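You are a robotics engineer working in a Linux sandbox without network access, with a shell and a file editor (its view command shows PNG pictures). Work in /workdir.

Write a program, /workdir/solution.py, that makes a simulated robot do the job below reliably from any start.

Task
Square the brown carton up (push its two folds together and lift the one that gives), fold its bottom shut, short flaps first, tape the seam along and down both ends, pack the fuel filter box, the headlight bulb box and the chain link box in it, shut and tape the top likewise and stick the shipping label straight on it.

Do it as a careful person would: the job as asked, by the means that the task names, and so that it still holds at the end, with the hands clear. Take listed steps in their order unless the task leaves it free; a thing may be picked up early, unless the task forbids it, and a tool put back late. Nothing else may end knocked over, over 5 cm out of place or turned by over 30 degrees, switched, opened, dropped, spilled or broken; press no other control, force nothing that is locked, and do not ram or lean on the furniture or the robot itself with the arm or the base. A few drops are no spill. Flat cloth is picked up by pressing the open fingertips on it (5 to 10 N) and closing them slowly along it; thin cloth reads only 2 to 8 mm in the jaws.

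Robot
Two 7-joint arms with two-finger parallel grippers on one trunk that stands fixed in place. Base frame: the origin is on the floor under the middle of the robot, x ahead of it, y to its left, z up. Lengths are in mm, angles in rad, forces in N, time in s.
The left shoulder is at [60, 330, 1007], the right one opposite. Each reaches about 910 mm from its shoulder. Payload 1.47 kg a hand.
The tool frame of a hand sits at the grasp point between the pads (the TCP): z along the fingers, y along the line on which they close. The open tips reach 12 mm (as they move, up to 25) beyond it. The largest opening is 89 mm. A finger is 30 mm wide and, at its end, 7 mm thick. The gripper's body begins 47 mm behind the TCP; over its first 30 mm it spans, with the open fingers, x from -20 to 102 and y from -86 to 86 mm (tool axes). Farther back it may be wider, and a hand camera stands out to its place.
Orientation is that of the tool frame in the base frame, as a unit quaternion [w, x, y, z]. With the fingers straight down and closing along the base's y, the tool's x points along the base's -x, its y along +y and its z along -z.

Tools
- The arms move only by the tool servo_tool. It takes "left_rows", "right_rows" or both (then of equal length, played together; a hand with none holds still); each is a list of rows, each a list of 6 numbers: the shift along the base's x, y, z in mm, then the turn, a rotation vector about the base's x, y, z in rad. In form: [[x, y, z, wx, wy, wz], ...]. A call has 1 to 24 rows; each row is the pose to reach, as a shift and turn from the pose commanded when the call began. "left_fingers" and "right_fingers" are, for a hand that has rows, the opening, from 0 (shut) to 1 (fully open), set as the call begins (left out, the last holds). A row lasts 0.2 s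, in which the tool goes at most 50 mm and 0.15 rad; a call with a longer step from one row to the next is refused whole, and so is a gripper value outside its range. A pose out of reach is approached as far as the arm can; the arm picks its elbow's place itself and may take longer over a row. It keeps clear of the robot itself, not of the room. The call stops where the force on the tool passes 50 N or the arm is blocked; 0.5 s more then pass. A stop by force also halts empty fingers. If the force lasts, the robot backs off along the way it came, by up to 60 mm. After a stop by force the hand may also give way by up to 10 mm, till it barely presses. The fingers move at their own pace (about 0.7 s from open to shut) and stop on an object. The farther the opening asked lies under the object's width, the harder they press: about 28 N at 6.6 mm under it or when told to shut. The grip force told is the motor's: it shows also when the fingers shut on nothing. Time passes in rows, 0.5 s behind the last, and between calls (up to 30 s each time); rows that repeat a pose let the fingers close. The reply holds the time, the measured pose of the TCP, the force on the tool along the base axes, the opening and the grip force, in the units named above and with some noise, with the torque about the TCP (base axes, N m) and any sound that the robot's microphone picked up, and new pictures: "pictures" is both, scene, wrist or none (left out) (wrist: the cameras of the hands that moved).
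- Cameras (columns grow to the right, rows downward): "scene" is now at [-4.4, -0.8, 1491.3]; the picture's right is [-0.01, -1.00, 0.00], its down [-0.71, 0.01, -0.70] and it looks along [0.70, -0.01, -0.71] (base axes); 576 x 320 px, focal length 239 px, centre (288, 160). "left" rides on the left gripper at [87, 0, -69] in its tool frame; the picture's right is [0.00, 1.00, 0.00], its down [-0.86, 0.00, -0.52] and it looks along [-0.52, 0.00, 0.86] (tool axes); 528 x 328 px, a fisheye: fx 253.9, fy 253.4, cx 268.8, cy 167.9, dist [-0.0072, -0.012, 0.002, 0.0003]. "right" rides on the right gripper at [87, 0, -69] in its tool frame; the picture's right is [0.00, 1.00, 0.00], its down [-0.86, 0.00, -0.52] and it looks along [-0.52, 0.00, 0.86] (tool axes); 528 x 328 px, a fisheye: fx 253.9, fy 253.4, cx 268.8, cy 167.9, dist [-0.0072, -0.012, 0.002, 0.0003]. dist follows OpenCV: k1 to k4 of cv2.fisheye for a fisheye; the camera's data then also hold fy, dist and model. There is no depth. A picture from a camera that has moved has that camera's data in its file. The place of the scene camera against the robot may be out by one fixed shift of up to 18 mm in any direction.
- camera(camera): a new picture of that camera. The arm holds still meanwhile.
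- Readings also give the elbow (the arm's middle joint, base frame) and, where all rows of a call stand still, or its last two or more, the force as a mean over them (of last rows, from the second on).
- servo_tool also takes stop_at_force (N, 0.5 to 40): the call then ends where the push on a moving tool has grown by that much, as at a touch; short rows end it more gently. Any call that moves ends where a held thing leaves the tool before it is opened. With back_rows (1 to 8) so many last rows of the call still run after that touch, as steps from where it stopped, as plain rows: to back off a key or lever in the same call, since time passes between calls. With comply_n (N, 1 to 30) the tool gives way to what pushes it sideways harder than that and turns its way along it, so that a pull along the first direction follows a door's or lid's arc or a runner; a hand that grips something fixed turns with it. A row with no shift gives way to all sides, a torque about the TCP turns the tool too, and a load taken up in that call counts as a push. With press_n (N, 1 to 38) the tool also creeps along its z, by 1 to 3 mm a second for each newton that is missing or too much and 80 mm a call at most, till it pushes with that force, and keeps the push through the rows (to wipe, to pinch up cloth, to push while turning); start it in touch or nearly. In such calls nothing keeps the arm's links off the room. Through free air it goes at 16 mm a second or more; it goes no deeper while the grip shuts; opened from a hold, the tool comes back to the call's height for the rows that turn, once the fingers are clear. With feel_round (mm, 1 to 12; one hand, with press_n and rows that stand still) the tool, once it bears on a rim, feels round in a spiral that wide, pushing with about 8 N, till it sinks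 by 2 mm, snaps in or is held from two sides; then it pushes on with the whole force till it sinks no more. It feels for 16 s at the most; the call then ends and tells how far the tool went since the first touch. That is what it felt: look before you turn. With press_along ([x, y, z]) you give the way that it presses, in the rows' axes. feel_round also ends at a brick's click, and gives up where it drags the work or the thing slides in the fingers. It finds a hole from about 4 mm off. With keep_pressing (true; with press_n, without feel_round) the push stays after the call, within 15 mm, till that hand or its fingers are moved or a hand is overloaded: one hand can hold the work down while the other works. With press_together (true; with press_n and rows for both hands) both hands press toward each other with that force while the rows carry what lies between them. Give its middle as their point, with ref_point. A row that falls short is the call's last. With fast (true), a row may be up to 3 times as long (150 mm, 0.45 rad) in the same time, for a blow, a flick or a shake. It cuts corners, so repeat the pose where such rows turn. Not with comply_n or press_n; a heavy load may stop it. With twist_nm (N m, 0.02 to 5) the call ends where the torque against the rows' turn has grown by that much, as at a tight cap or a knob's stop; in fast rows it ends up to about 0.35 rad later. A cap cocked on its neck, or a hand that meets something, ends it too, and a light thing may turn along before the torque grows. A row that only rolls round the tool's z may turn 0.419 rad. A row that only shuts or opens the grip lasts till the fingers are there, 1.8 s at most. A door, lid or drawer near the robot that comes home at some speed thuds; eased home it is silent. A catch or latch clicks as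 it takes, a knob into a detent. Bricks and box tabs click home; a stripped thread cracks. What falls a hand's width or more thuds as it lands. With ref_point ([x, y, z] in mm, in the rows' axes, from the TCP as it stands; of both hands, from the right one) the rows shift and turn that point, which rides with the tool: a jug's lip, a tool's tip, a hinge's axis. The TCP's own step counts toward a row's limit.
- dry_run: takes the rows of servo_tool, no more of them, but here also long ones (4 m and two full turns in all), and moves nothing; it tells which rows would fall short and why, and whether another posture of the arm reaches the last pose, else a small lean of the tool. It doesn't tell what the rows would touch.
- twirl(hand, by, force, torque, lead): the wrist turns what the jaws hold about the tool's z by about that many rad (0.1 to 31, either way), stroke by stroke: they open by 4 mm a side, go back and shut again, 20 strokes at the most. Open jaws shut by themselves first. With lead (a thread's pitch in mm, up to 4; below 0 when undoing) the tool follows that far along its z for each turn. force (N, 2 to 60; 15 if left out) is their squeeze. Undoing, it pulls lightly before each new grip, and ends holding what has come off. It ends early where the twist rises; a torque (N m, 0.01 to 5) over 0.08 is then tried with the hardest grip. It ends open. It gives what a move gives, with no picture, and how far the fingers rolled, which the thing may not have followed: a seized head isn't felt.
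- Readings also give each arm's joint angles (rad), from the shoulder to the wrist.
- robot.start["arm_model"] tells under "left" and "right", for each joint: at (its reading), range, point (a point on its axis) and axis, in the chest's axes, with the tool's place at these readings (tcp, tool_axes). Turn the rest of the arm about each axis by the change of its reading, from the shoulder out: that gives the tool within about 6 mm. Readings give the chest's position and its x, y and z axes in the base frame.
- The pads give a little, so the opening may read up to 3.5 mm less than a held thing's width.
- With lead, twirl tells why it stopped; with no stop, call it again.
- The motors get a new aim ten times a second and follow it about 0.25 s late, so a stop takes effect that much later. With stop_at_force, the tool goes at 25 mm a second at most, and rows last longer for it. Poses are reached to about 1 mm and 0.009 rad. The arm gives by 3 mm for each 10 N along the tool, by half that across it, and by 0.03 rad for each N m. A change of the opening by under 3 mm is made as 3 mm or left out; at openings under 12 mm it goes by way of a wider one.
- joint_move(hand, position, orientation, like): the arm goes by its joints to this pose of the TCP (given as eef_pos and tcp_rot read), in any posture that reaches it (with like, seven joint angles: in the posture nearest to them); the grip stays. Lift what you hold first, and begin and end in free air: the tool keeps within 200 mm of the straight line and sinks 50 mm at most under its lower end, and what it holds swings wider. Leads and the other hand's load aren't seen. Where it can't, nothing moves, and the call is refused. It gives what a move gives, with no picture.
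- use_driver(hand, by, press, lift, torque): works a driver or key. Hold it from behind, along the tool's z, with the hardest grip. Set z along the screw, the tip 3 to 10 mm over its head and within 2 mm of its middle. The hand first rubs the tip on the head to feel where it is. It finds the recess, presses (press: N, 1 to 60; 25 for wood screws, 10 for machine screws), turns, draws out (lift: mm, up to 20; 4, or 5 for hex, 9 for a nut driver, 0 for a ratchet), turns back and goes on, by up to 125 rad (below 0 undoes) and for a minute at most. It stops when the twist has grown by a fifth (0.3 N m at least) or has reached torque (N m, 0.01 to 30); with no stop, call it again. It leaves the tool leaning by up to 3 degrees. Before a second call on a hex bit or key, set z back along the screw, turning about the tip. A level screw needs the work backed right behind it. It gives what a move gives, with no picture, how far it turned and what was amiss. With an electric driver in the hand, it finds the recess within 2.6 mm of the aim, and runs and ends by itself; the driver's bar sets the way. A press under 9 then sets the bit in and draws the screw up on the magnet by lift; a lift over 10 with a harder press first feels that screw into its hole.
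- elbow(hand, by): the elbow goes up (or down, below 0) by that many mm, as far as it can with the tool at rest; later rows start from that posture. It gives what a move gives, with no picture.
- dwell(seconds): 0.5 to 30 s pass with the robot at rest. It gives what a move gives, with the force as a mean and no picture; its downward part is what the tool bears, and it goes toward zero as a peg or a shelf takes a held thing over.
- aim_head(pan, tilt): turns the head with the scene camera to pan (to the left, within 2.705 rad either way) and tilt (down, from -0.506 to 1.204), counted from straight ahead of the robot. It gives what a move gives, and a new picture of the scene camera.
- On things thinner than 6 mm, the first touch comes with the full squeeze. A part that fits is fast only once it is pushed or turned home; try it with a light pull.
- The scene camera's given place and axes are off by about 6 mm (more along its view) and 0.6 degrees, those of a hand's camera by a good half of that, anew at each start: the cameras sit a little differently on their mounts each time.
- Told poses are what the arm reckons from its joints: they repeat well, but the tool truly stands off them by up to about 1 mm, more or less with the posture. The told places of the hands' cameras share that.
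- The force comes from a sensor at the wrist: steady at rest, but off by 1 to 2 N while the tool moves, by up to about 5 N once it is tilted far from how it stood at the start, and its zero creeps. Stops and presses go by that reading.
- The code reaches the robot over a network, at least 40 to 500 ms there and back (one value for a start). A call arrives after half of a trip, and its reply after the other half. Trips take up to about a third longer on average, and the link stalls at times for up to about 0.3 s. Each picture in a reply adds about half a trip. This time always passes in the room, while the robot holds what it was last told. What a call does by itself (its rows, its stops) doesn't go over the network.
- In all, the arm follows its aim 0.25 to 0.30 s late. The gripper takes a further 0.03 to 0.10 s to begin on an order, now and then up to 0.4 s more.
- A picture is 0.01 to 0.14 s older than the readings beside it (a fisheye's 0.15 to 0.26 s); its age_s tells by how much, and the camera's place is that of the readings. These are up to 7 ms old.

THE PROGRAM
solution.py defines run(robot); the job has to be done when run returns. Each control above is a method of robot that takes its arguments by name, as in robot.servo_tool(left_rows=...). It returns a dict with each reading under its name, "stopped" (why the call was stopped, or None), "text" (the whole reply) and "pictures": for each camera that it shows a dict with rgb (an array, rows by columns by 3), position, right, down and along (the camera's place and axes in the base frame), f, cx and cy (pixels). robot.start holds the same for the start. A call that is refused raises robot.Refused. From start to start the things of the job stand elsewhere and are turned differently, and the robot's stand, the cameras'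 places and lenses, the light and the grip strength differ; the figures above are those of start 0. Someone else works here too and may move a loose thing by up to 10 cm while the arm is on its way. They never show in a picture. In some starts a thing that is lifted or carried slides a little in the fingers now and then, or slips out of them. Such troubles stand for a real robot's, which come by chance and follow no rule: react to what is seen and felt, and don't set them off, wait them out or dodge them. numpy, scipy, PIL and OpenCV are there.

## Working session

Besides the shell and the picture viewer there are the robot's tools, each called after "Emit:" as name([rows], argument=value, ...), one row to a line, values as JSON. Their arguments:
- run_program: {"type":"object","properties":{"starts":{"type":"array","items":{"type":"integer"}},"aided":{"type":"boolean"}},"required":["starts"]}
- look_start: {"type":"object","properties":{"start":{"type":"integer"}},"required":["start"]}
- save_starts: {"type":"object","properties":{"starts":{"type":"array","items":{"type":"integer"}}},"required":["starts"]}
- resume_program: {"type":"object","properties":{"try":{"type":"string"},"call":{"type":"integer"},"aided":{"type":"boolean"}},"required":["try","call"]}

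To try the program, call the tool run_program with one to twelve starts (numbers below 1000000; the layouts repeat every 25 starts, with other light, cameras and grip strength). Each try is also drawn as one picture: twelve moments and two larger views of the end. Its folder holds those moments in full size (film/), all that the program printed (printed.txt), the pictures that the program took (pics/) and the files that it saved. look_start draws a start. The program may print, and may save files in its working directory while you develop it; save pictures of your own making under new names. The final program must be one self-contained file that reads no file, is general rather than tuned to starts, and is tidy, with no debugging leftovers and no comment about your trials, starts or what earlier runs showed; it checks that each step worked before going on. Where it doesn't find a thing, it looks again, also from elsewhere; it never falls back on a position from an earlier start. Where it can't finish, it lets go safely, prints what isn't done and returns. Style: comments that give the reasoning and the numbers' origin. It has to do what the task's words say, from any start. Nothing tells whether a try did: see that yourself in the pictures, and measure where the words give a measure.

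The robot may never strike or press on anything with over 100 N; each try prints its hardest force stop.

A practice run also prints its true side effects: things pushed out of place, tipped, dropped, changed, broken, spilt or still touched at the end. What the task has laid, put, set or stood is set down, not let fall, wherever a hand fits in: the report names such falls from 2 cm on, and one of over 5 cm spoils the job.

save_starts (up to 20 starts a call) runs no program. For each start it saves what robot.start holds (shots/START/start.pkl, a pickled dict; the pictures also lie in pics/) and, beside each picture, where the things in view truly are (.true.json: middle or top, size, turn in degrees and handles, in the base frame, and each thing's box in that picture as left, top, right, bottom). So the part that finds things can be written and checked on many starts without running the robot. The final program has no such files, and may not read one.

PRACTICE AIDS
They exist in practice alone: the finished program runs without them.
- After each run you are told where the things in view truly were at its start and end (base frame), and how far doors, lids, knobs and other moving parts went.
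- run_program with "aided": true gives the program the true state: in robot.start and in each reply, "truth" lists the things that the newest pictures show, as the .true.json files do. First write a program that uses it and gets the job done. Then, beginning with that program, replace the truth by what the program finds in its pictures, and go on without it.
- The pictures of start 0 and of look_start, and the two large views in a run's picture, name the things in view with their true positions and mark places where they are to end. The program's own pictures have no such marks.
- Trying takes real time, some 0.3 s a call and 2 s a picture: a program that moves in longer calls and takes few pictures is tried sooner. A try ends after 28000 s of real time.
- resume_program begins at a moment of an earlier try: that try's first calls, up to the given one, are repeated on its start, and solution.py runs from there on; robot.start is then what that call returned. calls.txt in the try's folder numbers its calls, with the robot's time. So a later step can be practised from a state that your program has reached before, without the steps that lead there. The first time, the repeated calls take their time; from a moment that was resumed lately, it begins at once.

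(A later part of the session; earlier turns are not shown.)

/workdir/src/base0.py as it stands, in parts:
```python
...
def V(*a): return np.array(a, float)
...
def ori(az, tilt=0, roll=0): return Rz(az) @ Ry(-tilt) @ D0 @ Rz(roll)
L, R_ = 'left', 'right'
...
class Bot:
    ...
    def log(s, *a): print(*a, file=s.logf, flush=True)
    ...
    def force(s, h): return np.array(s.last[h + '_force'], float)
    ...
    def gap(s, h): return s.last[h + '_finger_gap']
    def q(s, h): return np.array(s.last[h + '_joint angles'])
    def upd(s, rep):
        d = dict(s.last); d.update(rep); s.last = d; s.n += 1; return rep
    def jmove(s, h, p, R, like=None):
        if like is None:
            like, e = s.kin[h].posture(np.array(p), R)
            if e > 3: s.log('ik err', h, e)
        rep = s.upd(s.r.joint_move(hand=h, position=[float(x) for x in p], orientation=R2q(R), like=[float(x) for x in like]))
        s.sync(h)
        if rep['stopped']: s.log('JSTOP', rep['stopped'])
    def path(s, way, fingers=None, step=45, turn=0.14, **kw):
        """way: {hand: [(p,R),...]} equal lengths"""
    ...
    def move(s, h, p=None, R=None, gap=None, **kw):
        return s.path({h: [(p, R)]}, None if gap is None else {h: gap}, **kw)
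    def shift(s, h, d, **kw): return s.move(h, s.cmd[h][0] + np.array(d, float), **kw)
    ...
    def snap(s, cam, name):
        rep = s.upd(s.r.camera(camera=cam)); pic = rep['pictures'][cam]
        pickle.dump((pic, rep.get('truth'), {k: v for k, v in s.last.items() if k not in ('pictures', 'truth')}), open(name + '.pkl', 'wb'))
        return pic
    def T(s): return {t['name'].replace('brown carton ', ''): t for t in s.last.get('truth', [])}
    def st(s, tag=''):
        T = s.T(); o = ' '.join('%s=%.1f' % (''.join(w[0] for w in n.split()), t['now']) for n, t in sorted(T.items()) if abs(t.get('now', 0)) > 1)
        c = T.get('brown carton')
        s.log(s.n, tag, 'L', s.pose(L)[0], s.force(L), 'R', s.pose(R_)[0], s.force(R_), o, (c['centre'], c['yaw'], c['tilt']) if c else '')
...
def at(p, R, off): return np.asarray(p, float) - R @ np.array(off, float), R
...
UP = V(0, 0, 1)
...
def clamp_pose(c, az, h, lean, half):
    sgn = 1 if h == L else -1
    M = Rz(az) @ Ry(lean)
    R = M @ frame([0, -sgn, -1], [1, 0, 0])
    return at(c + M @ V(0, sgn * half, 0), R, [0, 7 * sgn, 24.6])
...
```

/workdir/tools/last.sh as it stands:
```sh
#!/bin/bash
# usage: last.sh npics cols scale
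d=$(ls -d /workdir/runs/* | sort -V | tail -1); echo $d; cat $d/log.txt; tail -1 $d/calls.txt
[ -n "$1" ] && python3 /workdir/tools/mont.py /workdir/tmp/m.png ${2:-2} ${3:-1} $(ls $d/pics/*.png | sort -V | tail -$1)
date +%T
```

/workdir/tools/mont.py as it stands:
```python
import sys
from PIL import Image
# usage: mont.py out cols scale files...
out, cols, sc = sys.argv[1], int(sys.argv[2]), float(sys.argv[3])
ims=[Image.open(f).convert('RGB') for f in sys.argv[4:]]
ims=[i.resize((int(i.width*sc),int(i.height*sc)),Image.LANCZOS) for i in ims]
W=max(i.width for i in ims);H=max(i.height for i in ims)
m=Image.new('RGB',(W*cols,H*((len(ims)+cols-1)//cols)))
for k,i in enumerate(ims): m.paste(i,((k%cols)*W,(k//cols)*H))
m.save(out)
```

Emit:
resume_program(try="026_start2", call=163, aided=true)

```text
start 2: the program ran to its end; ended at 424 s after 20 calls; force stops 0; side effects: lot label is still touched; picture: runs/028_start2/film.png
truly, at the start (base frame, mm): brown carton middle [550.0, -185.0, 802.0], turned -90.0 degrees; fuel filter box middle [477.0, 179.0, 822.0], turned -147.0 degrees; brown carton inside top [508.0, -185.0, 878.0], turned -90.0 degrees; headlight bulb box middle [433.0, 63.0, 820.0], turned -59.0 degrees; chain link box middle [627.0, 164.0, 814.0], turned -51.0 degrees; shipping label middle [622.0, 40.0, 875.0], turned -90.0 degrees; brown carton left bottom flap middle [468.0, -155.0, 808.0], turned to 0.0 degrees (shut 90.0, open 0.0); brown carton front bottom flap middle [464.0, -185.0, 802.0], turned to 0.0 degrees (shut 90.0, open 0.0); brown carton back bottom flap middle [464.0, -335.0, 811.0], turned to 0.0 degrees (shut 90.0, open 0.0); brown carton left wall middle [550.0, -155.0, 808.0], turned to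 2.0 degrees (shut 90.0, open 0.0); brown carton back wall middle [550.0, -335.0, 811.0], turned to 178.0 degrees (shut 90.0, open 0.0); brown carton left top flap middle [632.0, -155.0, 808.0], turned to 0.0 degrees (shut 90.0, open 0.0); label stand middle [640.0, 40.0, 837.0], turned -90.0 degrees; brown carton front top flap middle [636.0, -185.0, 802.0], turned to 0.0 degrees (shut 90.0, open 0.0); brown carton back top flap middle [636.0, -335.0, 811.0], turned to 0.0 degrees (shut 90.0, open 0.0)
truly, at the end (base frame, mm): brown carton middle [418.0, -187.0, 924.0], turned -89.0 degrees; fuel filter box middle [477.0, 179.0, 822.0], turned -147.0 degrees; brown carton inside top [495.0, -186.0, 966.0], turned -89.0 degrees; headlight bulb box middle [434.0, 60.0, 820.0], turned -64.0 degrees; chain link box middle [627.0, 164.0, 814.0], turned -51.0 degrees; shipping label middle [615.0, 40.0, 908.0], turned -90.0 degrees; brown carton back bottom flap middle [533.0, -190.0, 973.0], turned to 88.8 degrees (shut 90.0, open 0.0); brown carton left bottom flap middle [492.0, -119.0, 968.0], turned to 89.7 degrees (shut 90.0, open 0.0); label stand middle [640.0, 40.0, 837.0], turned -90.0 degrees; brown carton back wall middle [572.0, -189.0, 924.0], turned to 92.0 degrees (shut 90.0, open 0.0); brown carton left wall middle [493.0, -81.0, 924.0], turned to 88.0 degrees (shut 90.0, open 0.0); brown carton left top flap middle [493.0, -82.0, 842.0], turned to 1.0 degrees (shut 90.0, open 0.0); brown carton front bottom flap middle [456.0, -186.0, 973.0], turned to 89.3 degrees (shut 90.0, open 0.0); brown carton back top flap middle [571.0, -189.0, 838.0], turned to 1.7 degrees (shut 90.0, open 0.0); brown carton front top flap middle [418.0, -187.0, 838.0],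 turned to -0.2 degrees (shut 90.0, open 0.0)
truly, parts that move: brown carton left bottom flap turns from 90 (shut) to 0 (open) degrees: 0 at the start, 0 to 89.7 on the way, 89.7 at the end; brown carton front bottom flap turns from 90 (shut) to 0 (open) degrees: 0 at the start, 0 to 89.3 on the way, 89.3 at the end; brown carton back bottom flap turns from 90 (shut) to 0 (open) degrees: 0 at the start, 0 to 88.9 on the way, 88.8 at the end; brown carton left wall turns from 90 (shut) to 0 (open) degrees: 2 at the start, 2 to 88 on the way, 88 at the end; brown carton back wall turns from 90 (shut) to 0 (open) degrees: 178 at the start, 92 to 178 on the way, 92 at the end; brown carton left top flap turns from 90 (shut) to 0 (open) degrees: 0 at the start, 0 to 1 on the way, 1 at the end; brown carton front top flap turns from 90 (shut) to 0 (open) degrees: 0 at the start, -1.2 to 0 on the way, -0.2 at the end; brown carton back top flap turns from 90 (shut) to 0 (open) degrees: 0 at the start, 0 to 1.7 on the way, 1.7 at the end
```

```bash
cd /workdir && tools/last.sh 6 3 1 | cut -c1-260
```

```text
/workdir/runs/028_start2
[-0.9 -0.5 -3. ] [-0.1  0.4  0. ]
[ 504.  -604.7  832.8] [-1.2 -0.2 -1.2] [-0.1  0.1 -0. ]
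[ 1.   0.4  0.   2.3  1.2 -1.1 -2. ]
11  L [521.3  39.7 888.6] [-1.  -0.3  7.8] R [ 599.3  -99.3 1020.2] [-0.8 -0.9  0.9] bbf=88.8 btf=1.7 bw=92.0 fbf=89.3 lbf=89.7 lw=88.0 ([418.0, -187.0, 924.0], -89.0, 90)
13  L [559.7  39.8 880.2] [-0.3  0.2  0. ] R [ 599.4  -99.3 1020.1] [-1.  -0.7  1. ] bbf=88.8 btf=1.7 bw=92.0 fbf=89.3 lbf=89.7 lw=88.0 ([418.0, -187.0, 924.0], -89.0, 90)
{'name': 'shipping label', 'centre': [622.0, 40.0, 875.0], 'size': [76.0, 114.0, 0.0], 'yaw': -90.0, 'tilt': 0, 'foot_top_z': [874.0, 876.0]} None 24.1 [-0.3  0.2  0. ]
{'name': 'shipping label', 'centre': [622.0, 40.0, 880.0], 'size': [76.0, 114.0, 0.0], 'yaw': -90.0, 'tilt': 0, 'foot_top_z': [875.0, 884.0]} None 0.3 [-0.8  1.9  8.5]
{'name': 'shipping label', 'centre': [621.0, 40.0, 884.0], 'size': [76.0, 114.0, 0.0], 'yaw': -90.0, 'tilt': 9, 'foot_top_z': [875.0, 893.0]} None 0.3 [-0.3  0.4  0. ]
{'name': 'shipping label', 'centre': [615.0, 39.0, 908.0], 'size': [76.0, 114.0, 0.0], 'yaw': -90.0, 'tilt': 30, 'foot_top_z': [883.0, 933.0]} None 0.3 [ 0.   0.3 -0.1]
183 423.5 s camera
01:10:51
```

View /workdir/tmp/m.png

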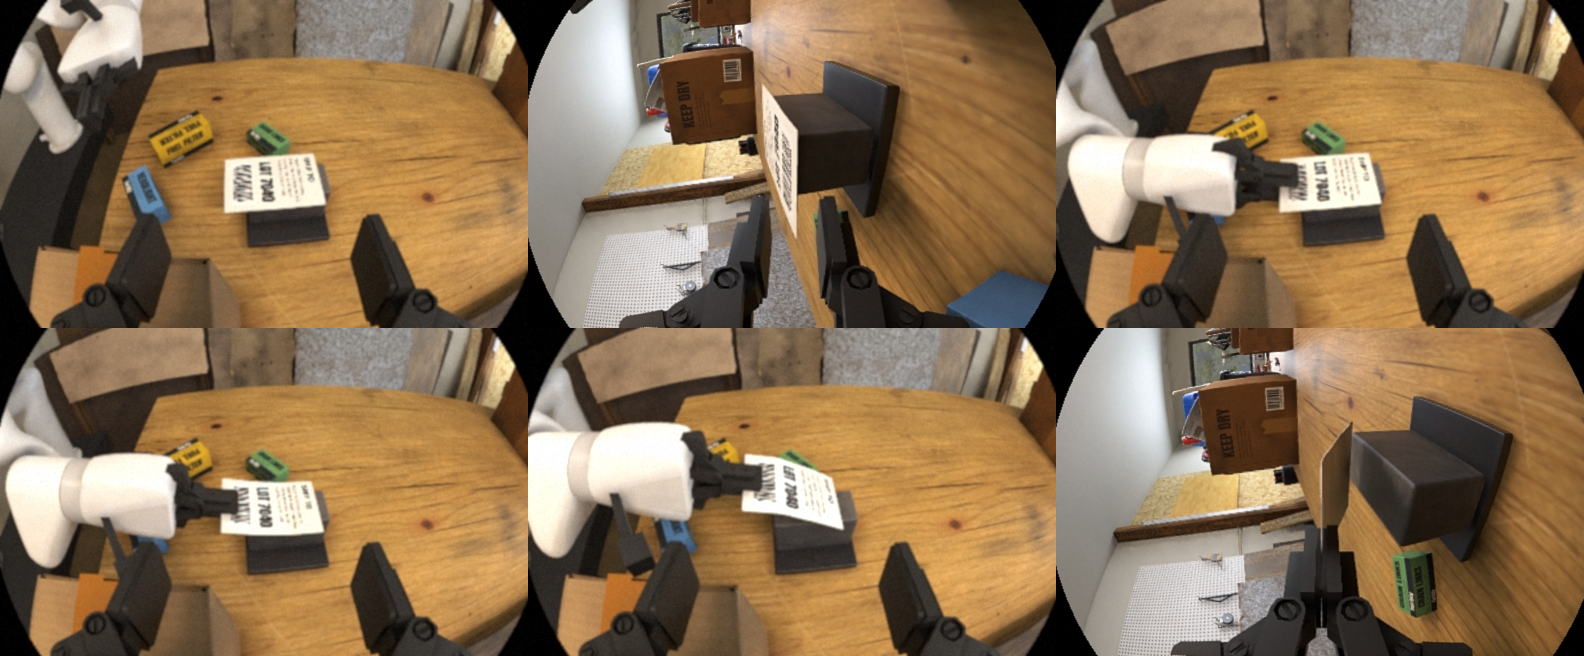

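```bash
cd /workdir
cat > src/e19.py <<'EOF'
def run(robot):
    b = Bot(robot)
    top = V(495, -188, 975.5)
    def lab(tag):
        l = b.T().get('shipping label'); b.log(b.n, tag, l and (l['centre'], l['yaw'], l['tilt'], l['foot_top_z']), b.last.get('heard'), b.gap(L), b.force(L), b.force(R_), b.T().get('brown carton', {}).get('centre'))
    b.move(R_, V(430, -330, 1080), ori(60, 65), gap=0)
    b.shift(L, [0, 0, 160], step=20)
    RL = ori(-90, 70, 90)
    P = lambda s, z: at(top + V(0, s, z), RL, [0, 0, 25])
    b.move(L, *P(39, 90), step=25, turn=0.1); b.log(b.q(L)); b.snap(R_, 'a'); lab('above')
    for z in (60, 50, 40, 30, 20, 12):
        b.move(L, *P(39, z), step=4); lab('z%d' % z)
    b.snap(R_, 'b'); b.snap(L, 'b2')
    b.move(L, *P(39, 70), step=4); lab('up'); b.snap(R_, 'c')
    b.move(L, *P(39, 14), step=4); lab('down')
    b.move(L, *P(39, 18), gap=13); lab('open'); b.snap(R_, 'd')
    b.move(L, *P(75, 20), step=4); lab('back'); b.snap(R_, 'e')
EOF
cat src/base0.py src/e19.py > solution.py
```

```text
(no output)
```

Emit:
resume_program(try="028_start2", call=183, aided=true)

```text
start 2: the program ran to its end; ended at 456 s after 19 calls; force stops 0; side effects: lot label is still touched; picture: runs/029_start2/film.png
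truly, at the start (base frame, mm): brown carton middle [550.0, -185.0, 802.0], turned -90.0 degrees; fuel filter box middle [477.0, 179.0, 822.0], turned -147.0 degrees; brown carton inside top [508.0, -185.0, 878.0], turned -90.0 degrees; headlight bulb box middle [433.0, 63.0, 820.0], turned -59.0 degrees; chain link box middle [627.0, 164.0, 814.0], turned -51.0 degrees; shipping label middle [622.0, 40.0, 875.0], turned -90.0 degrees; brown carton left bottom flap middle [468.0, -155.0, 808.0], turned to 0.0 degrees (shut 90.0, open 0.0); brown carton front bottom flap middle [464.0, -185.0, 802.0], turned to 0.0 degrees (shut 90.0, open 0.0); brown carton back bottom flap middle [464.0, -335.0, 811.0], turned to 0.0 degrees (shut 90.0, open 0.0); brown carton left wall middle [550.0, -155.0, 808.0], turned to 2.0 degrees (shut 90.0, open 0.0); brown carton back wall middle [550.0, -335.0, 811.0], turned to 178.0 degrees (shut 90.0, open 0.0); brown carton left top flap middle [632.0, -155.0, 808.0], turned to 0.0 degrees (shut 90.0, open 0.0); label stand middle [640.0, 40.0, 837.0], turned -90.0 degrees; brown carton front top flap middle [636.0, -185.0, 802.0], turned to 0.0 degrees (shut 90.0, open 0.0); brown carton back top flap middle [636.0, -335.0, 811.0], turned to 0.0 degrees (shut 90.0, open 0.0)
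truly, at the end (base frame, mm): brown carton middle [418.0, -187.0, 924.0], turned -89.0 degrees; fuel filter box middle [477.0, 179.0, 822.0], turned -147.0 degrees; brown carton inside top [495.0, -185.0, 966.0], turned -89.0 degrees; headlight bulb box middle [461.0, 61.0, 820.0], turned -62.0 degrees; chain link box middle [627.0, 164.0, 814.0], turned -51.0 degrees; shipping label middle [494.0, -150.0, 985.0], turned 180.0 degrees; brown carton left bottom flap middle [492.0, -119.0, 968.0], turned to 89.7 degrees (shut 90.0, open 0.0); brown carton left wall middle [493.0, -81.0, 924.0], turned to 88.0 degrees (shut 90.0, open 0.0); brown carton front bottom flap middle [456.0, -186.0, 973.0], turned to 89.2 degrees (shut 90.0, open 0.0); brown carton back bottom flap middle [533.0, -190.0, 973.0], turned to 88.6 degrees (shut 90.0, open 0.0); brown carton back wall middle [572.0, -189.0, 924.0], turned to 92.0 degrees (shut 90.0, open 0.0); brown carton right bottom flap middle [497.0, -257.0, 968.0], turned to 89.7 degrees (shut 90.0, open 0.0); brown carton left top flap middle [493.0, -82.0, 842.0], turned to 1.0 degrees (shut 90.0, open 0.0); brown carton right wall middle [497.0, -295.0, 924.0], turned to 88.0 degrees (shut 90.0, open 0.0); brown carton front top flap middle [418.0, -187.0, 838.0], turned to -0.2 degrees (shut 90.0, open 0.0); brown carton right top flap middle [497.0, -295.0, 842.0], turned to -0.0 degrees (shut 90.0, open 0.0)
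truly, parts that move: brown carton left bottom flap turns from 90 (shut) to 0 (open) degrees: 0 at the start, 0 to 89.7 on the way, 89.7 at the end; brown carton front bottom flap turns from 90 (shut) to 0 (open) degrees: 0 at the start, 0 to 89.3 on the way, 89.2 at the end; brown carton back bottom flap turns from 90 (shut) to 0 (open) degrees: 0 at the start, 0 to 88.8 on the way, 88.6 at the end; brown carton left wall turns from 90 (shut) to 0 (open) degrees: 2 at the start, 2 to 88 on the way, 88 at the end; brown carton back wall turns from 90 (shut) to 0 (open) degrees: 178 at the start, 92 to 178 on the way, 92 at the end; brown carton left top flap turns from 90 (shut) to 0 (open) degrees: 0 at the start, 0 to 1 on the way, 1 at the end; brown carton front top flap turns from 90 (shut) to 0 (open) degrees: 0 at the start, -0.2 to 0 on the way, -0.2 at the end; brown carton back top flap turns from 90 (shut) to 0 (open) degrees: 0 at the start, 0 to 0 on the way, 0 at the end
```

```bash
cd /workdir && tools/last.sh 6 3 1 | cut -c1-260
```

```text
/workdir/runs/029_start2
[ 0.5  0.6 -0.1  1.4 -1.7 -1.1 -0.4]
4 above ([494.0, -180.0, 1042.0], -180.0, 34, [1013.0, 1071.0]) None 0.3 [-0.4 -0.1  0. ] [-1.5 -0.3  1.2] [418.0, -187.0, 924.0]
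5 z60 ([494.0, -180.0, 1012.0], -180.0, 35, [982.0, 1041.0]) None 0.3 [-0.2 -0.2  0. ] [-1.2 -0.3  1.3] [418.0, -187.0, 924.0]
6 z50 ([494.0, -181.0, 1003.0], -180.0, 33, [975.0, 1031.0]) None 0.3 [-0.1 -0.3 -0.2] [-1.2 -0.4  1.2] [418.0, -187.0, 924.0]
7 z40 ([494.0, -184.0, 998.0], -180.0, 26, [975.0, 1022.0]) None 0.3 [-0.2 -0.2 -0.3] [-1.3 -0.3  1.2] [418.0, -187.0, 924.0]
8 z30 ([495.0, -186.0, 993.0], -180.0, 19, [975.0, 1011.0]) None 0.3 [-0.1 -0.4 -0.3] [-1.3 -0.4  1.3] [418.0, -187.0, 924.0]
9 z20 ([495.0, -187.0, 988.0], -180.0, 14, [975.0, 1002.0]) None 0.3 [-0.4 -0.3  0.1] [-1.2 -0.3  1.1] [418.0, -187.0, 924.0]
10 z12 ([495.0, -187.0, 984.0], -180.0, 7, [975.0, 994.0]) None 0.3 [-0.2  0.   0.6] [-1.2 -0.4  1.1] [418.0, -187.0, 924.0]
13 up ([494.0, -180.0, 1023.0], -180.0, 34, [993.0, 1052.0]) None 0.3 [-0.2 -0.3 -0.1] [-1.2 -0.5  1.1] [418.0, -187.0, 924.0]
15 down ([495.0, -187.0, 985.0], -180.0, 9, [975.0, 995.0]) None 0.3 [-0.1 -0.2  0. ] [-1.2 -0.3  1.2] [418.0, -187.0, 924.0]
16 open ([494.0, -186.0, 984.0], -180.0, 7, [975.0, 994.0]) None 12.9 [-0.3 -0.2  0. ] [-1.3 -0.3  1.2] [418.0, -187.0, 924.0]
18 back ([494.0, -150.0, 985.0], 180.0, 10, [975.0, 996.0]) None 12.9 [-0.1 -0.3 -0.3] [-1.2 -0.3  1.1] [418.0, -187.0, 924.0]
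202 455.5 s camera
01:14:15
```

View /workdir/tmp/m.png

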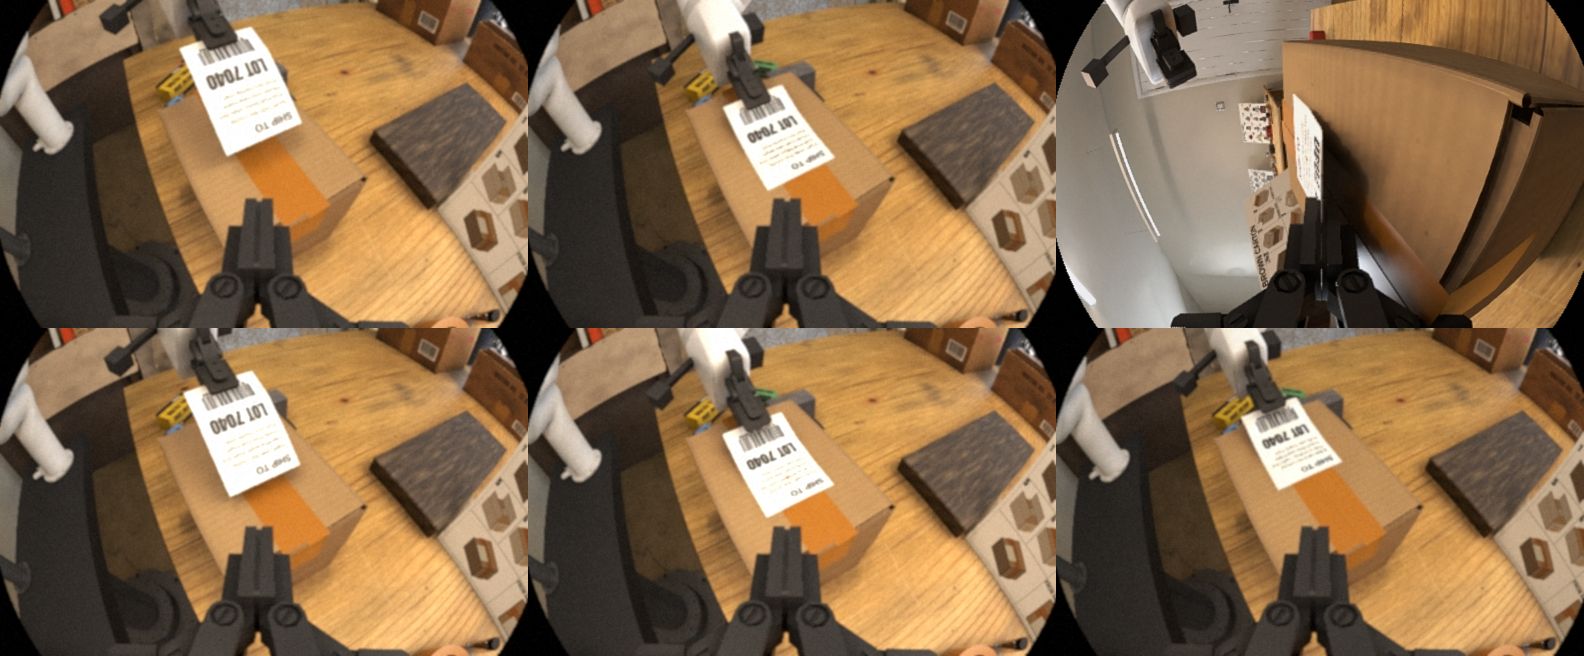

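```bash
cd /workdir && cat > src/e20.py <<'EOF'
def run(robot):
    b = Bot(robot)
    top = V(495, -188, 975.5)
    def lab(tag):
        l = b.T().get('shipping label'); b.log(b.n, tag, l and (l['centre'], l['yaw'], l['tilt'], l['foot_top_z']), b.last.pop('heard', ''), b.gap(L), b.force(L), b.force(R_), b.T().get('brown carton', {}).get('centre'))
    RL = ori(-90, 70, 90); RR = ori(90, 35)
    P = lambda s, z: at(top + V(0, s, z), RL, [0, 0, 25])
    Q = lambda s, z, x=0: at(top + V(x, s, z), RR, [-15, 0, 25])
    b.move(R_, *Q(-45, 20), gap=30); b.move(R_, *Q(-45, -4), step=4); lab('press')
    b.move(R_, *Q(-45, 10), step=4); lab('off')
    b.move(L, *P(39, 18), gap=13); lab('open')
    b.move(L, *P(50, 18), step=4); lab('back')
    b.move(L, *P(75, 20), step=4); lab('back'); b.snap(R_, 'e')
    b.move(L, *P(130, 60), step=20); lab('back'); b.snap(L, 'f')
    for s in (-20, 5, 30, 50):
        b.move(R_, *Q(s, 10)); b.move(R_, *Q(s, -4), step=4); lab('press'); b.move(R_, *Q(s, 10))
    b.snap(L, 'g')
    b.shift(R_, [0, -100, 60])
    c = V(495, -188, 924); az = 1
    def both(lst, **kw): b.path({h: [clamp_pose(cc, a, h, lean, half) for cc, a, lean, half in lst] for h in (L, R_)}, **kw)
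    b.jmove(L, *clamp_pose(c + 100 * UP, az, L, -30, 140))
    both([(c + V(0, 0, 100), az, -30, 140)], fingers={L: 0, R_: 0}); b.snap('scene', 'a')
    both([(c, az, -45, 130)]); b.log(b.q(L), b.q(R_))
    both([(c, az, -45, 101)], step=5); b.st('sq')
    both([(c + V(0, 0, z), 0, a, 101) for a, z in ((-45, 15), (-30, 35), (-15, 40), (0, 40), (15, 30), (30, 10), (45, -35))], step=15, turn=0.09); b.st('turned'); lab('')
    b.snap('scene', 'b')
EOF
cat src/base0.py src/e20.py > solution.py
```

```text
(no output)
```

Emit:
resume_program(try="029_start2", call=198, aided=true)

```text
start 2: the program ran to its end; ended at 496 s after 30 calls; force stops 0; side effects: lot label feed is still touched; lot carton right is still touched; lot carton left is still touched; lot label is still touched; picture: runs/030_start2/film.png
truly, at the start (base frame, mm): brown carton middle [550.0, -185.0, 802.0], turned -90.0 degrees; fuel filter box middle [477.0, 179.0, 822.0], turned -147.0 degrees; brown carton inside top [508.0, -185.0, 878.0], turned -90.0 degrees; headlight bulb box middle [433.0, 63.0, 820.0], turned -59.0 degrees; chain link box middle [627.0, 164.0, 814.0], turned -51.0 degrees; shipping label middle [622.0, 40.0, 875.0], turned -90.0 degrees; brown carton left bottom flap middle [468.0, -155.0, 808.0], turned to 0.0 degrees (shut 90.0, open 0.0); brown carton front bottom flap middle [464.0, -185.0, 802.0], turned to 0.0 degrees (shut 90.0, open 0.0); brown carton back bottom flap middle [464.0, -335.0, 811.0], turned to 0.0 degrees (shut 90.0, open 0.0); brown carton left wall middle [550.0, -155.0, 808.0], turned to 2.0 degrees (shut 90.0, open 0.0); brown carton back wall middle [550.0, -335.0, 811.0], turned to 178.0 degrees (shut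 90.0, open 0.0); brown carton left top flap middle [632.0, -155.0, 808.0], turned to 0.0 degrees (shut 90.0, open 0.0); label stand middle [640.0, 40.0, 837.0], turned -90.0 degrees; brown carton front top flap middle [636.0, -185.0, 802.0], turned to 0.0 degrees (shut 90.0, open 0.0); brown carton back top flap middle [636.0, -335.0, 811.0], turned to 0.0 degrees (shut 90.0, open 0.0)
truly, at the end (base frame, mm): brown carton middle [497.0, -187.0, 966.0], turned -90.0 degrees; fuel filter box middle [477.0, 179.0, 822.0], turned -147.0 degrees; brown carton inside top [539.0, -187.0, 889.0], turned -90.0 degrees; headlight bulb box middle [461.0, 61.0, 820.0], turned -62.0 degrees; chain link box middle [627.0, 164.0, 814.0], turned -51.0 degrees; shipping label middle [544.0, -98.0, 887.0], turned 129.0 degrees; brown carton right wall middle [496.0, -296.0, 888.0], turned to 88.0 degrees (shut 90.0, open 0.0); brown carton left wall middle [498.0, -82.0, 889.0], turned to 88.0 degrees (shut 90.0, open 0.0); brown carton right bottom flap middle [541.0, -258.0, 887.0], turned to 89.6 degrees (shut 90.0, open 0.0); brown carton left bottom flap middle [542.0, -120.0, 890.0], turned to 89.7 degrees (shut 90.0, open 0.0); brown carton right top flap middle [414.0, -295.0, 888.0], turned to -0.0 degrees (shut 90.0, open 0.0); brown carton left top flap middle [415.0, -82.0, 889.0], turned to 0.9 degrees (shut 90.0, open 0.0); brown carton front bottom flap middle [546.0, -187.0, 927.0], turned to 89.2 degrees (shut 90.0, open 0.0); brown carton back bottom flap middle [546.0, -192.0, 850.0], turned to 88.5 degrees (shut 90.0, open 0.0); brown carton back wall middle [497.0, -191.0, 812.0], turned to 92.0 degrees (shut 90.0, open 0.0); brown carton front top flap middle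 [411.0, -186.0, 966.0], turned to -0.1 degrees (shut 90.0, open 0.0)
truly, parts that move: brown carton left bottom flap turns from 90 (shut) to 0 (open) degrees: 0 at the start, 0 to 89.7 on the way, 89.7 at the end; brown carton front bottom flap turns from 90 (shut) to 0 (open) degrees: 0 at the start, 0 to 89.3 on the way, 89.2 at the end; brown carton back bottom flap turns from 90 (shut) to 0 (open) degrees: 0 at the start, 0 to 88.8 on the way, 88.5 at the end; brown carton left wall turns from 90 (shut) to 0 (open) degrees: 2 at the start, 2 to 88 on the way, 88 at the end; brown carton back wall turns from 90 (shut) to 0 (open) degrees: 178 at the start, 92 to 178 on the way, 92 at the end; brown carton left top flap turns from 90 (shut) to 0 (open) degrees: 0 at the start, 0 to 1 on the way, 0.9 at the end; brown carton front top flap turns from 90 (shut) to 0 (open) degrees: 0 at the start, -0.3 to 0.1 on the way, -0.1 at the end; brown carton back top flap turns from 90 (shut) to 0 (open) degrees: 0 at the start, 0 to 2 on the way, 1.8 at the end
```

```bash
cd /workdir && tools/last.sh 5 3 1 | cut -c1-260
```

```text
/workdir/runs/030_start2
2 press ([495.0, -187.0, 985.0], -180.0, 10, [974.0, 996.0])  0.3 [ 0.8 -0.5 -0.2] [-1.7 -0.2  7.7] [418.0, -187.0, 924.0]
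3 off ([494.0, -187.0, 985.0], -180.0, 10, [975.0, 996.0])  0.3 [-0.4 -0.1  0.2] [ 0.  -0.4  0.2] [418.0, -187.0, 924.0]
4 open ([494.0, -186.0, 984.0], -180.0, 7, [975.0, 994.0])  12.9 [ 0.  -0.5  0. ] [ 0.  -0.4  0.3] [418.0, -187.0, 924.0]
5 back ([494.0, -175.0, 984.0], -180.0, 7, [975.0, 993.0])  12.9 [ 0.  -0.3 -0.3] [ 0.  -0.3  0.3] [418.0, -187.0, 924.0]
6 back ([494.0, -150.0, 985.0], -180.0, 10, [975.0, 996.0])  12.9 [-0.2 -0.2 -0.1] [ 0.  -0.2  0.4] [418.0, -187.0, 924.0]
8 back ([494.0, -89.0, 1008.0], 180.0, 35, [975.0, 1040.0])  12.9 [ 0.4 -0.4 -0.1] [ 0.1 -0.3  0.3] [418.0, -187.0, 924.0]
11 press ([494.0, -90.0, 1007.0], 180.0, 35, [975.0, 1039.0])  12.9 [ 0.  -0.4 -0.3] [-1.2 -0.4  5.4] [418.0, -187.0, 924.0]
14 press ([494.0, -91.0, 1007.0], -180.0, 34, [975.0, 1039.0])  12.9 [-0.4 -0.4 -0.1] [-1.3 -0.3  6.1] [418.0, -187.0, 924.0]
17 press ([494.0, -92.0, 1007.0], -180.0, 34, [975.0, 1038.0])  12.9 [-0.2 -0.3 -0.2] [-1.3 -0.2  5.6] [418.0, -187.0, 924.0]
20 press ([495.0, -96.0, 1004.0], -180.0, 39, [974.0, 1034.0])  12.9 [-0.2 -0.5 -0.1] [-0.6  1.2  8. ] [418.0, -187.0, 924.0]
[ 0.8  0.1 -0.   2.3  2.4  0.3 -1.9] [ 0.8 -0.3 -1.2  2.5  1.1  0.8 -1.6]
28 sq L [485.8 -60.3 933.3] [-0.5  7.6  2.2] R [ 489.5 -316.7  933.8] [-0.5 -7.6  1.5] bbf=88.5 bw=92.0 fbf=89.2 lbf=89.7 lw=88.0 rbf=89.6 rw=88.0 ([419.0, -188.0, 924.0], -89.0, 90)
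29 turned L [506.6 -59.7 897.9] [-0.4  8.   1.7] R [ 504.  -317.1  898. ] [  0.1 -10.    0.1] bbf=88.5 bw=92.0 fbf=89.2 lbf=89.7 lw=88.0 rbf=89.6 rw=88.0 ([497.0, -187.0, 966.0], -90.0, 180)
29  ([544.0, -98.0, 888.0], 130.0, 89, [849.0, 926.0])  0.0 [-0.4  8.   1.7] [  0.1 -10.    0.1] [497.0, -187.0, 966.0]
228 495.9 s camera
01:17:50
```

View /workdir/tmp/m.png

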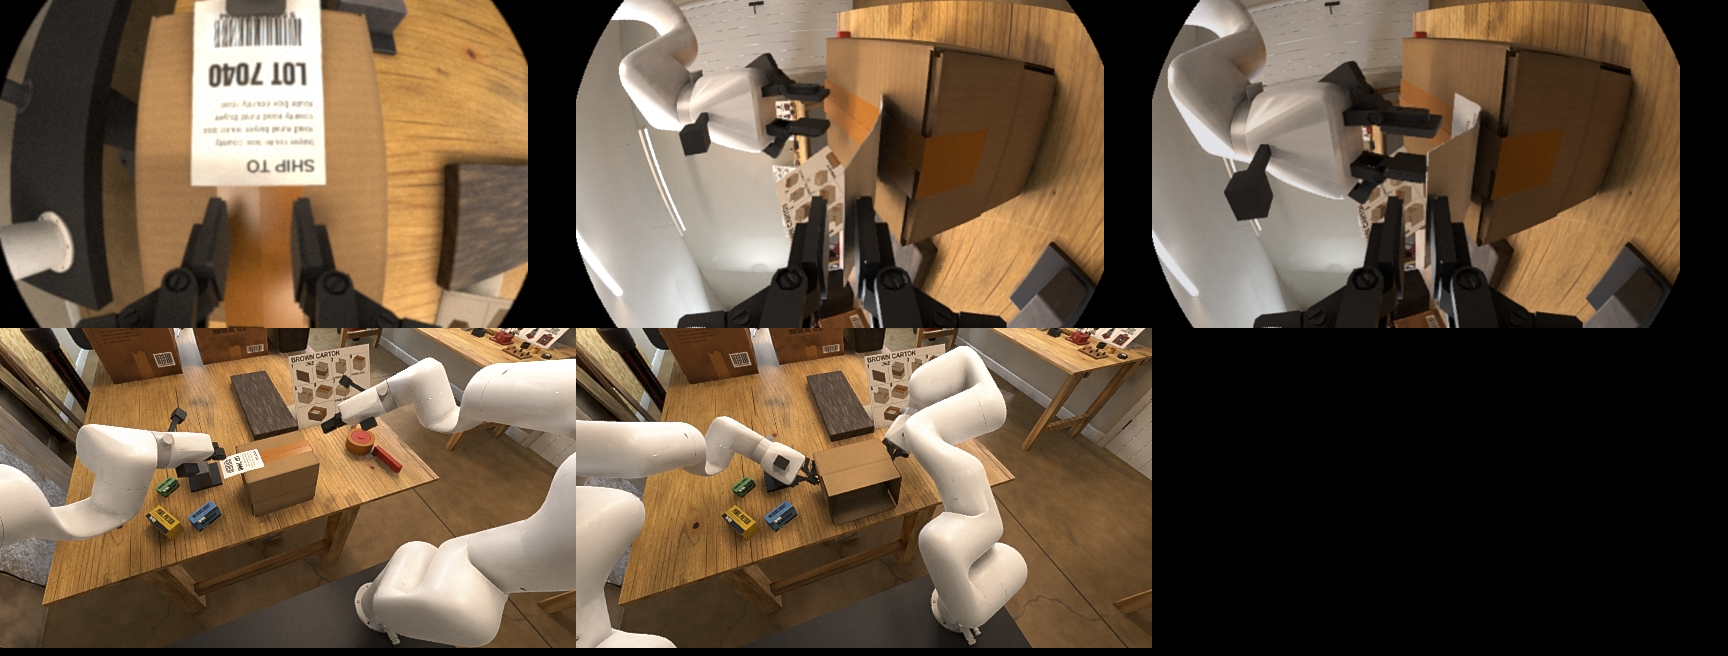

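```bash
cd /workdir && cat > src/e20.py <<'EOF'
def run(robot):
    b = Bot(robot)
    top = V(495, -188, 975.5)
    def lab(tag):
        l = b.T().get('shipping label'); b.log(b.n, tag, l and (l['centre'], l['yaw'], l['tilt'], l['foot_top_z']), b.last.pop('heard', ''), b.gap(L), b.force(L), b.force(R_), b.T().get('brown carton', {}).get('centre'))
    RL = ori(-90, 70, 90); RR = ori(90, 35)
    P = lambda s, z: at(top + V(0, s, z), RL, [0, 0, 25])
    Q = lambda s, z, x=0: at(top + V(x, s, z), RR, [-15, 0, 25])
    b.move(R_, *Q(-30, 20), gap=30); b.move(R_, *Q(-30, -7), step=4); lab('press')
    b.move(L, *P(39, 18), gap=13); lab('open')
    for s in (44, 50, 56, 62, 75):
        b.move(L, *P(s, 18), step=4); lab('back')
    b.move(L, *P(130, 60), step=20); lab('back'); b.snap(L, 'f')
    b.move(R_, *Q(-30, 10), step=4); lab('off')
    b.move(R_, *Q(-100, 50)); b.snap(R_, 'e')
    for s in (-50, -25, 0, 25, 50):
        b.move(R_, *Q(s, 10)); b.move(R_, *Q(s, -6), step=4); lab('press'); b.move(R_, *Q(s, 10))
    b.snap(L, 'g')
    b.move(R_, *Q(-100, 50)); b.snap(R_, 'e')
EOF
cat src/base0.py src/e20.py > solution.py
```

```text
(no output)
```

Emit:
resume_program(try="029_start2", call=198, aided=true)

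```text
start 2: the program ran to its end; ended at 489 s after 31 calls; force stops 0; side effects: none; picture: runs/031_start2/film.png
truly, at the start (base frame, mm): brown carton middle [550.0, -185.0, 802.0], turned -90.0 degrees; fuel filter box middle [477.0, 179.0, 822.0], turned -147.0 degrees; brown carton inside top [508.0, -185.0, 878.0], turned -90.0 degrees; headlight bulb box middle [433.0, 63.0, 820.0], turned -59.0 degrees; chain link box middle [627.0, 164.0, 814.0], turned -51.0 degrees; shipping label middle [622.0, 40.0, 875.0], turned -90.0 degrees; brown carton left bottom flap middle [468.0, -155.0, 808.0], turned to 0.0 degrees (shut 90.0, open 0.0); brown carton front bottom flap middle [464.0, -185.0, 802.0], turned to 0.0 degrees (shut 90.0, open 0.0); brown carton back bottom flap middle [464.0, -335.0, 811.0], turned to 0.0 degrees (shut 90.0, open 0.0); brown carton left wall middle [550.0, -155.0, 808.0], turned to 2.0 degrees (shut 90.0, open 0.0); brown carton back wall middle [550.0, -335.0, 811.0], turned to 178.0 degrees (shut 90.0, open 0.0); brown carton left top flap middle [632.0, -155.0, 808.0], turned to 0.0 degrees (shut 90.0, open 0.0); label stand middle [640.0, 40.0, 837.0], turned -90.0 degrees; brown carton front top flap middle [636.0, -185.0, 802.0], turned to 0.0 degrees (shut 90.0, open 0.0); brown carton back top flap middle [636.0, -335.0, 811.0], turned to 0.0 degrees (shut 90.0, open 0.0)
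truly, at the end (base frame, mm): brown carton middle [418.0, -187.0, 924.0], turned -89.0 degrees; fuel filter box middle [477.0, 179.0, 822.0], turned -147.0 degrees; brown carton inside top [495.0, -186.0, 966.0], turned -89.0 degrees; headlight bulb box middle [461.0, 61.0, 820.0], turned -62.0 degrees; chain link box middle [627.0, 164.0, 814.0], turned -51.0 degrees; shipping label middle [494.0, -186.0, 975.0], turned 180.0 degrees; brown carton right bottom flap middle [497.0, -257.0, 968.0], turned to 89.7 degrees (shut 90.0, open 0.0); brown carton left bottom flap middle [492.0, -120.0, 968.0], turned to 89.7 degrees (shut 90.0, open 0.0); brown carton left wall middle [493.0, -81.0, 924.0], turned to 88.0 degrees (shut 90.0, open 0.0); brown carton right wall middle [497.0, -295.0, 924.0], turned to 88.0 degrees (shut 90.0, open 0.0); brown carton back bottom flap middle [533.0, -190.0, 973.0], turned to 89.1 degrees (shut 90.0, open 0.0); brown carton front bottom flap middle [456.0, -187.0, 973.0], turned to 89.0 degrees (shut 90.0, open 0.0); brown carton back wall middle [571.0, -189.0, 924.0], turned to 92.0 degrees (shut 90.0, open 0.0); brown carton left top flap middle [493.0, -82.0, 842.0], turned to 1.0 degrees (shut 90.0, open 0.0); brown carton front top flap middle [418.0, -187.0, 838.0], turned to 0.4 degrees (shut 90.0, open 0.0); label stand middle [640.0, 40.0, 837.0], turned -90.0 degrees
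truly, parts that move: brown carton left bottom flap turns from 90 (shut) to 0 (open) degrees: 0 at the start, 0 to 89.7 on the way, 89.7 at the end; brown carton front bottom flap turns from 90 (shut) to 0 (open) degrees: 0 at the start, 0 to 89.3 on the way, 89 at the end; brown carton back bottom flap turns from 90 (shut) to 0 (open) degrees: 0 at the start, 0 to 89.1 on the way, 89.1 at the end; brown carton left wall turns from 90 (shut) to 0 (open) degrees: 2 at the start, 2 to 88 on the way, 88 at the end; brown carton back wall turns from 90 (shut) to 0 (open) degrees: 178 at the start, 92 to 178 on the way, 92 at the end; brown carton left top flap turns from 90 (shut) to 0 (open) degrees: 0 at the start, 0 to 1 on the way, 1 at the end; brown carton front top flap turns from 90 (shut) to 0 (open) degrees: 0 at the start, -0.8 to 0.4 on the way, 0.4 at the end; brown carton back top flap turns from 90 (shut) to 0 (open) degrees: 0 at the start, 0 to 0 on the way, 0 at the end
```

```bash
cd /workdir && tools/last.sh 4 2 1.2 | cut -c1-260
```

```text
/workdir/runs/031_start2
2 press ([495.0, -187.0, 985.0], -180.0, 10, [974.0, 996.0])  0.3 [ 1.1 -1.  -0.4] [-2.8  0.9 13. ] [418.0, -187.0, 924.0]
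3 open ([495.0, -187.0, 984.0], -180.0, 12, [974.0, 994.0])  12.9 [ 0.  -0.5 -0.4] [-1.3  0.9 12.8] [419.0, -187.0, 924.0]
4 back ([495.0, -187.0, 983.0], -180.0, 14, [974.0, 992.0])  12.9 [-0.3 -0.2 -0.1] [-1.3  0.9 12.7] [419.0, -187.0, 924.0]
5 back ([495.0, -187.0, 983.0], -180.0, 14, [974.0, 992.0])  12.9 [-0.3 -0.5 -0.2] [-1.2  0.7 12.7] [419.0, -187.0, 924.0]
6 back ([495.0, -187.0, 983.0], -180.0, 15, [974.0, 993.0])  12.9 [-0.2 -0.1 -0.2] [-1.3  0.8 12.7] [419.0, -187.0, 924.0]
7 back ([495.0, -187.0, 984.0], -180.0, 15, [974.0, 993.0])  12.9 [ 0.1  0.  -0.5] [-1.1  0.8 12.6] [419.0, -187.0, 924.0]
8 back ([495.0, -187.0, 984.0], -180.0, 15, [974.0, 993.0])  12.9 [-0.1 -0.2 -0.3] [-1.3  0.6 12.7] [419.0, -187.0, 924.0]
9 back ([495.0, -187.0, 984.0], -180.0, 15, [974.0, 993.0])  12.9 [ 0.1 -0.3 -0.1] [-1.   0.5 12.3] [419.0, -187.0, 924.0]
11 off ([494.0, -186.0, 975.0], -180.0, 1, [974.0, 976.0])  12.9 [-0.2 -0.3 -0.3] [-0.1 -0.4  0.2] [418.0, -187.0, 924.0]
15 press ([495.0, -186.0, 975.0], -180.0, 1, [974.0, 976.0])  12.9 [-0.3 -0.2 -0.2] [-1.8 -0.3 10.3] [419.0, -187.0, 924.0]
18 press ([496.0, -186.0, 975.0], 180.0, 0, [974.0, 976.0])  12.9 [-0.4 -0.4 -0.2] [-1.3 -0.9 11.2] [419.0, -187.0, 924.0]
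21 press ([496.0, -186.0, 975.0], 180.0, 0, [974.0, 976.0])  12.9 [-0.1 -0.2 -0.3] [-2.  -0.4 10.8] [419.0, -187.0, 924.0]
24 press ([496.0, -186.0, 975.0], 180.0, 0, [974.0, 976.0])  12.9 [-0.1 -0.3 -0.4] [-2.1 -0.3 10.4] [419.0, -187.0, 924.0]
27 press ([495.0, -186.0, 975.0], 180.0, 0, [974.0, 976.0])  12.9 [-0.1 -0.2 -0.3] [-1.2  1.1 10.2] [419.0, -187.0, 924.0]
229 489.1 s camera
01:27:03
```

View /workdir/tmp/m.png

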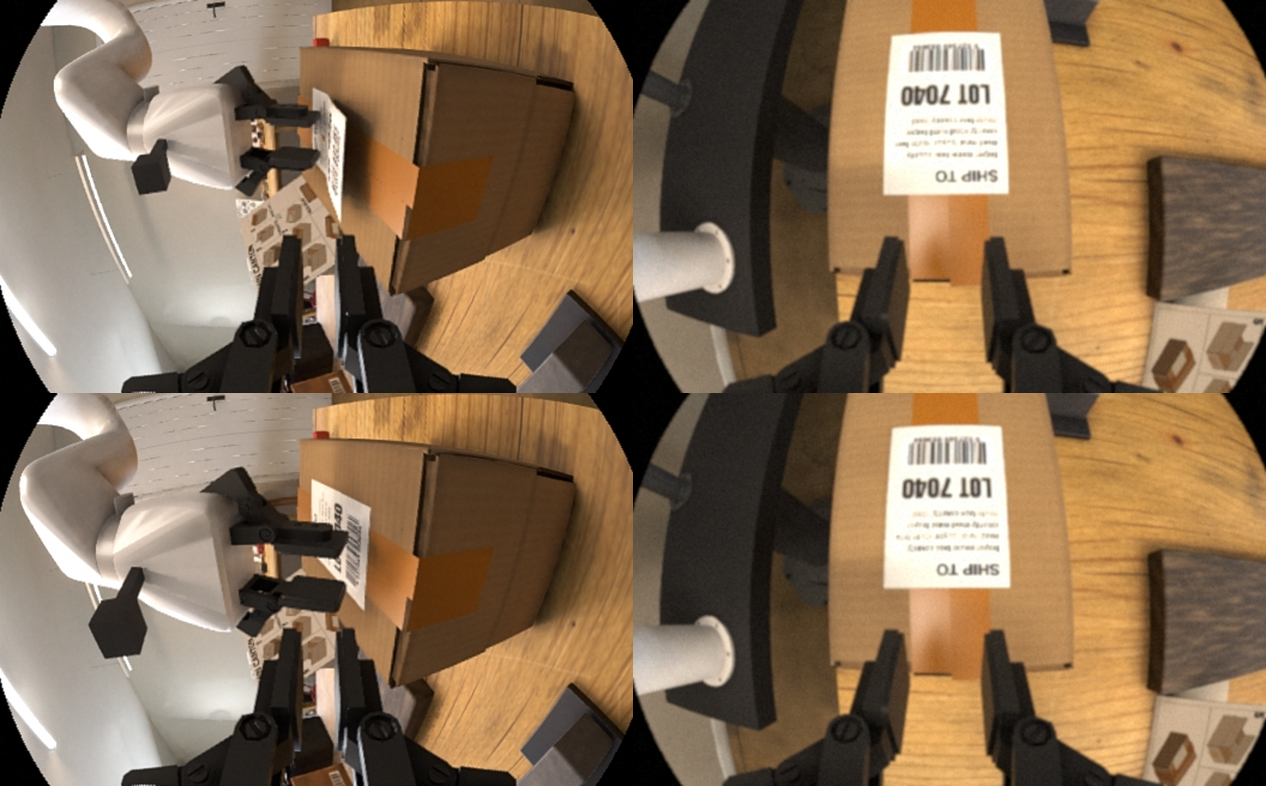

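```bash
cd /workdir
cat > src/e21.py <<'EOF'
def run(robot):
    b = Bot(robot)
    def lab(tag):
        l = b.T().get('shipping label'); b.log(b.n, tag, l and (l['centre'], l['yaw'], l['tilt'], l['foot_top_z']), b.last.pop('heard', ''), b.force(L), b.force(R_), b.T().get('brown carton', {}).get('centre'), b.q(L), b.q(R_))
    b.shift(R_, [0, -30, 60])
    c = V(495, -188, 924); az = 1
    def both(lst, **kw): b.path({h: [clamp_pose(cc, a, h, lean, half) for cc, a, lean, half in lst] for h in (L, R_)}, **kw)
    b.jmove(L, *clamp_pose(c + 100 * UP, az, L, -30, 140))
    both([(c + V(0, 0, 100), az, -30, 140)], fingers={L: 0, R_: 0}); b.snap('scene', 'a')
    both([(c, az, -45, 130)])
    both([(c, az, -45, 101)], step=5); lab('sq')
    both([(c + V(0, 0, 20), az, -45, 101)], step=5)
    c = V(495, -260, 924)
    both([(c + V(0, 0, z), 0, a, 101) for a, z in ((-45, 20), (-30, 35), (-15, 40), (0, 40), (15, 30), (30, 10), (45, -35), (45, -45))], step=15, turn=0.09); lab('turned')
    c = V(495, -260, 878.5)
    both([(c, 0, 45, 130)], step=6); lab('rel')
    both([(c, 0, a, 130) for a in (30, 0, -30, -45)]); both([(c, 0, -45, 101)], step=5); lab('sq')
    both([(c + V(0, 0, z), 0, a, 101) for a, z in ((-45, 15), (-30, 30), (-15, 35), (0, 35), (15, 30), (30, 25), (45, 40))], step=15, turn=0.09); lab('turned')
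    b.upd(robot.dwell(seconds=3)); lab('hang')
    both([(c + V(0, 0, -27), 0, 45, 101)], step=6); lab('set')
    both([(c + V(0, 0, -27), 0, 45, 130)], step=6); lab('rel')
    both([(c + V(0, 0, 200), 0, 0, 150)]); b.snap('scene', 'b'); b.st(); b.snap(L, 'c')
EOF
cat src/base0.py src/e21.py > solution.py
```

```text
(no output)
```

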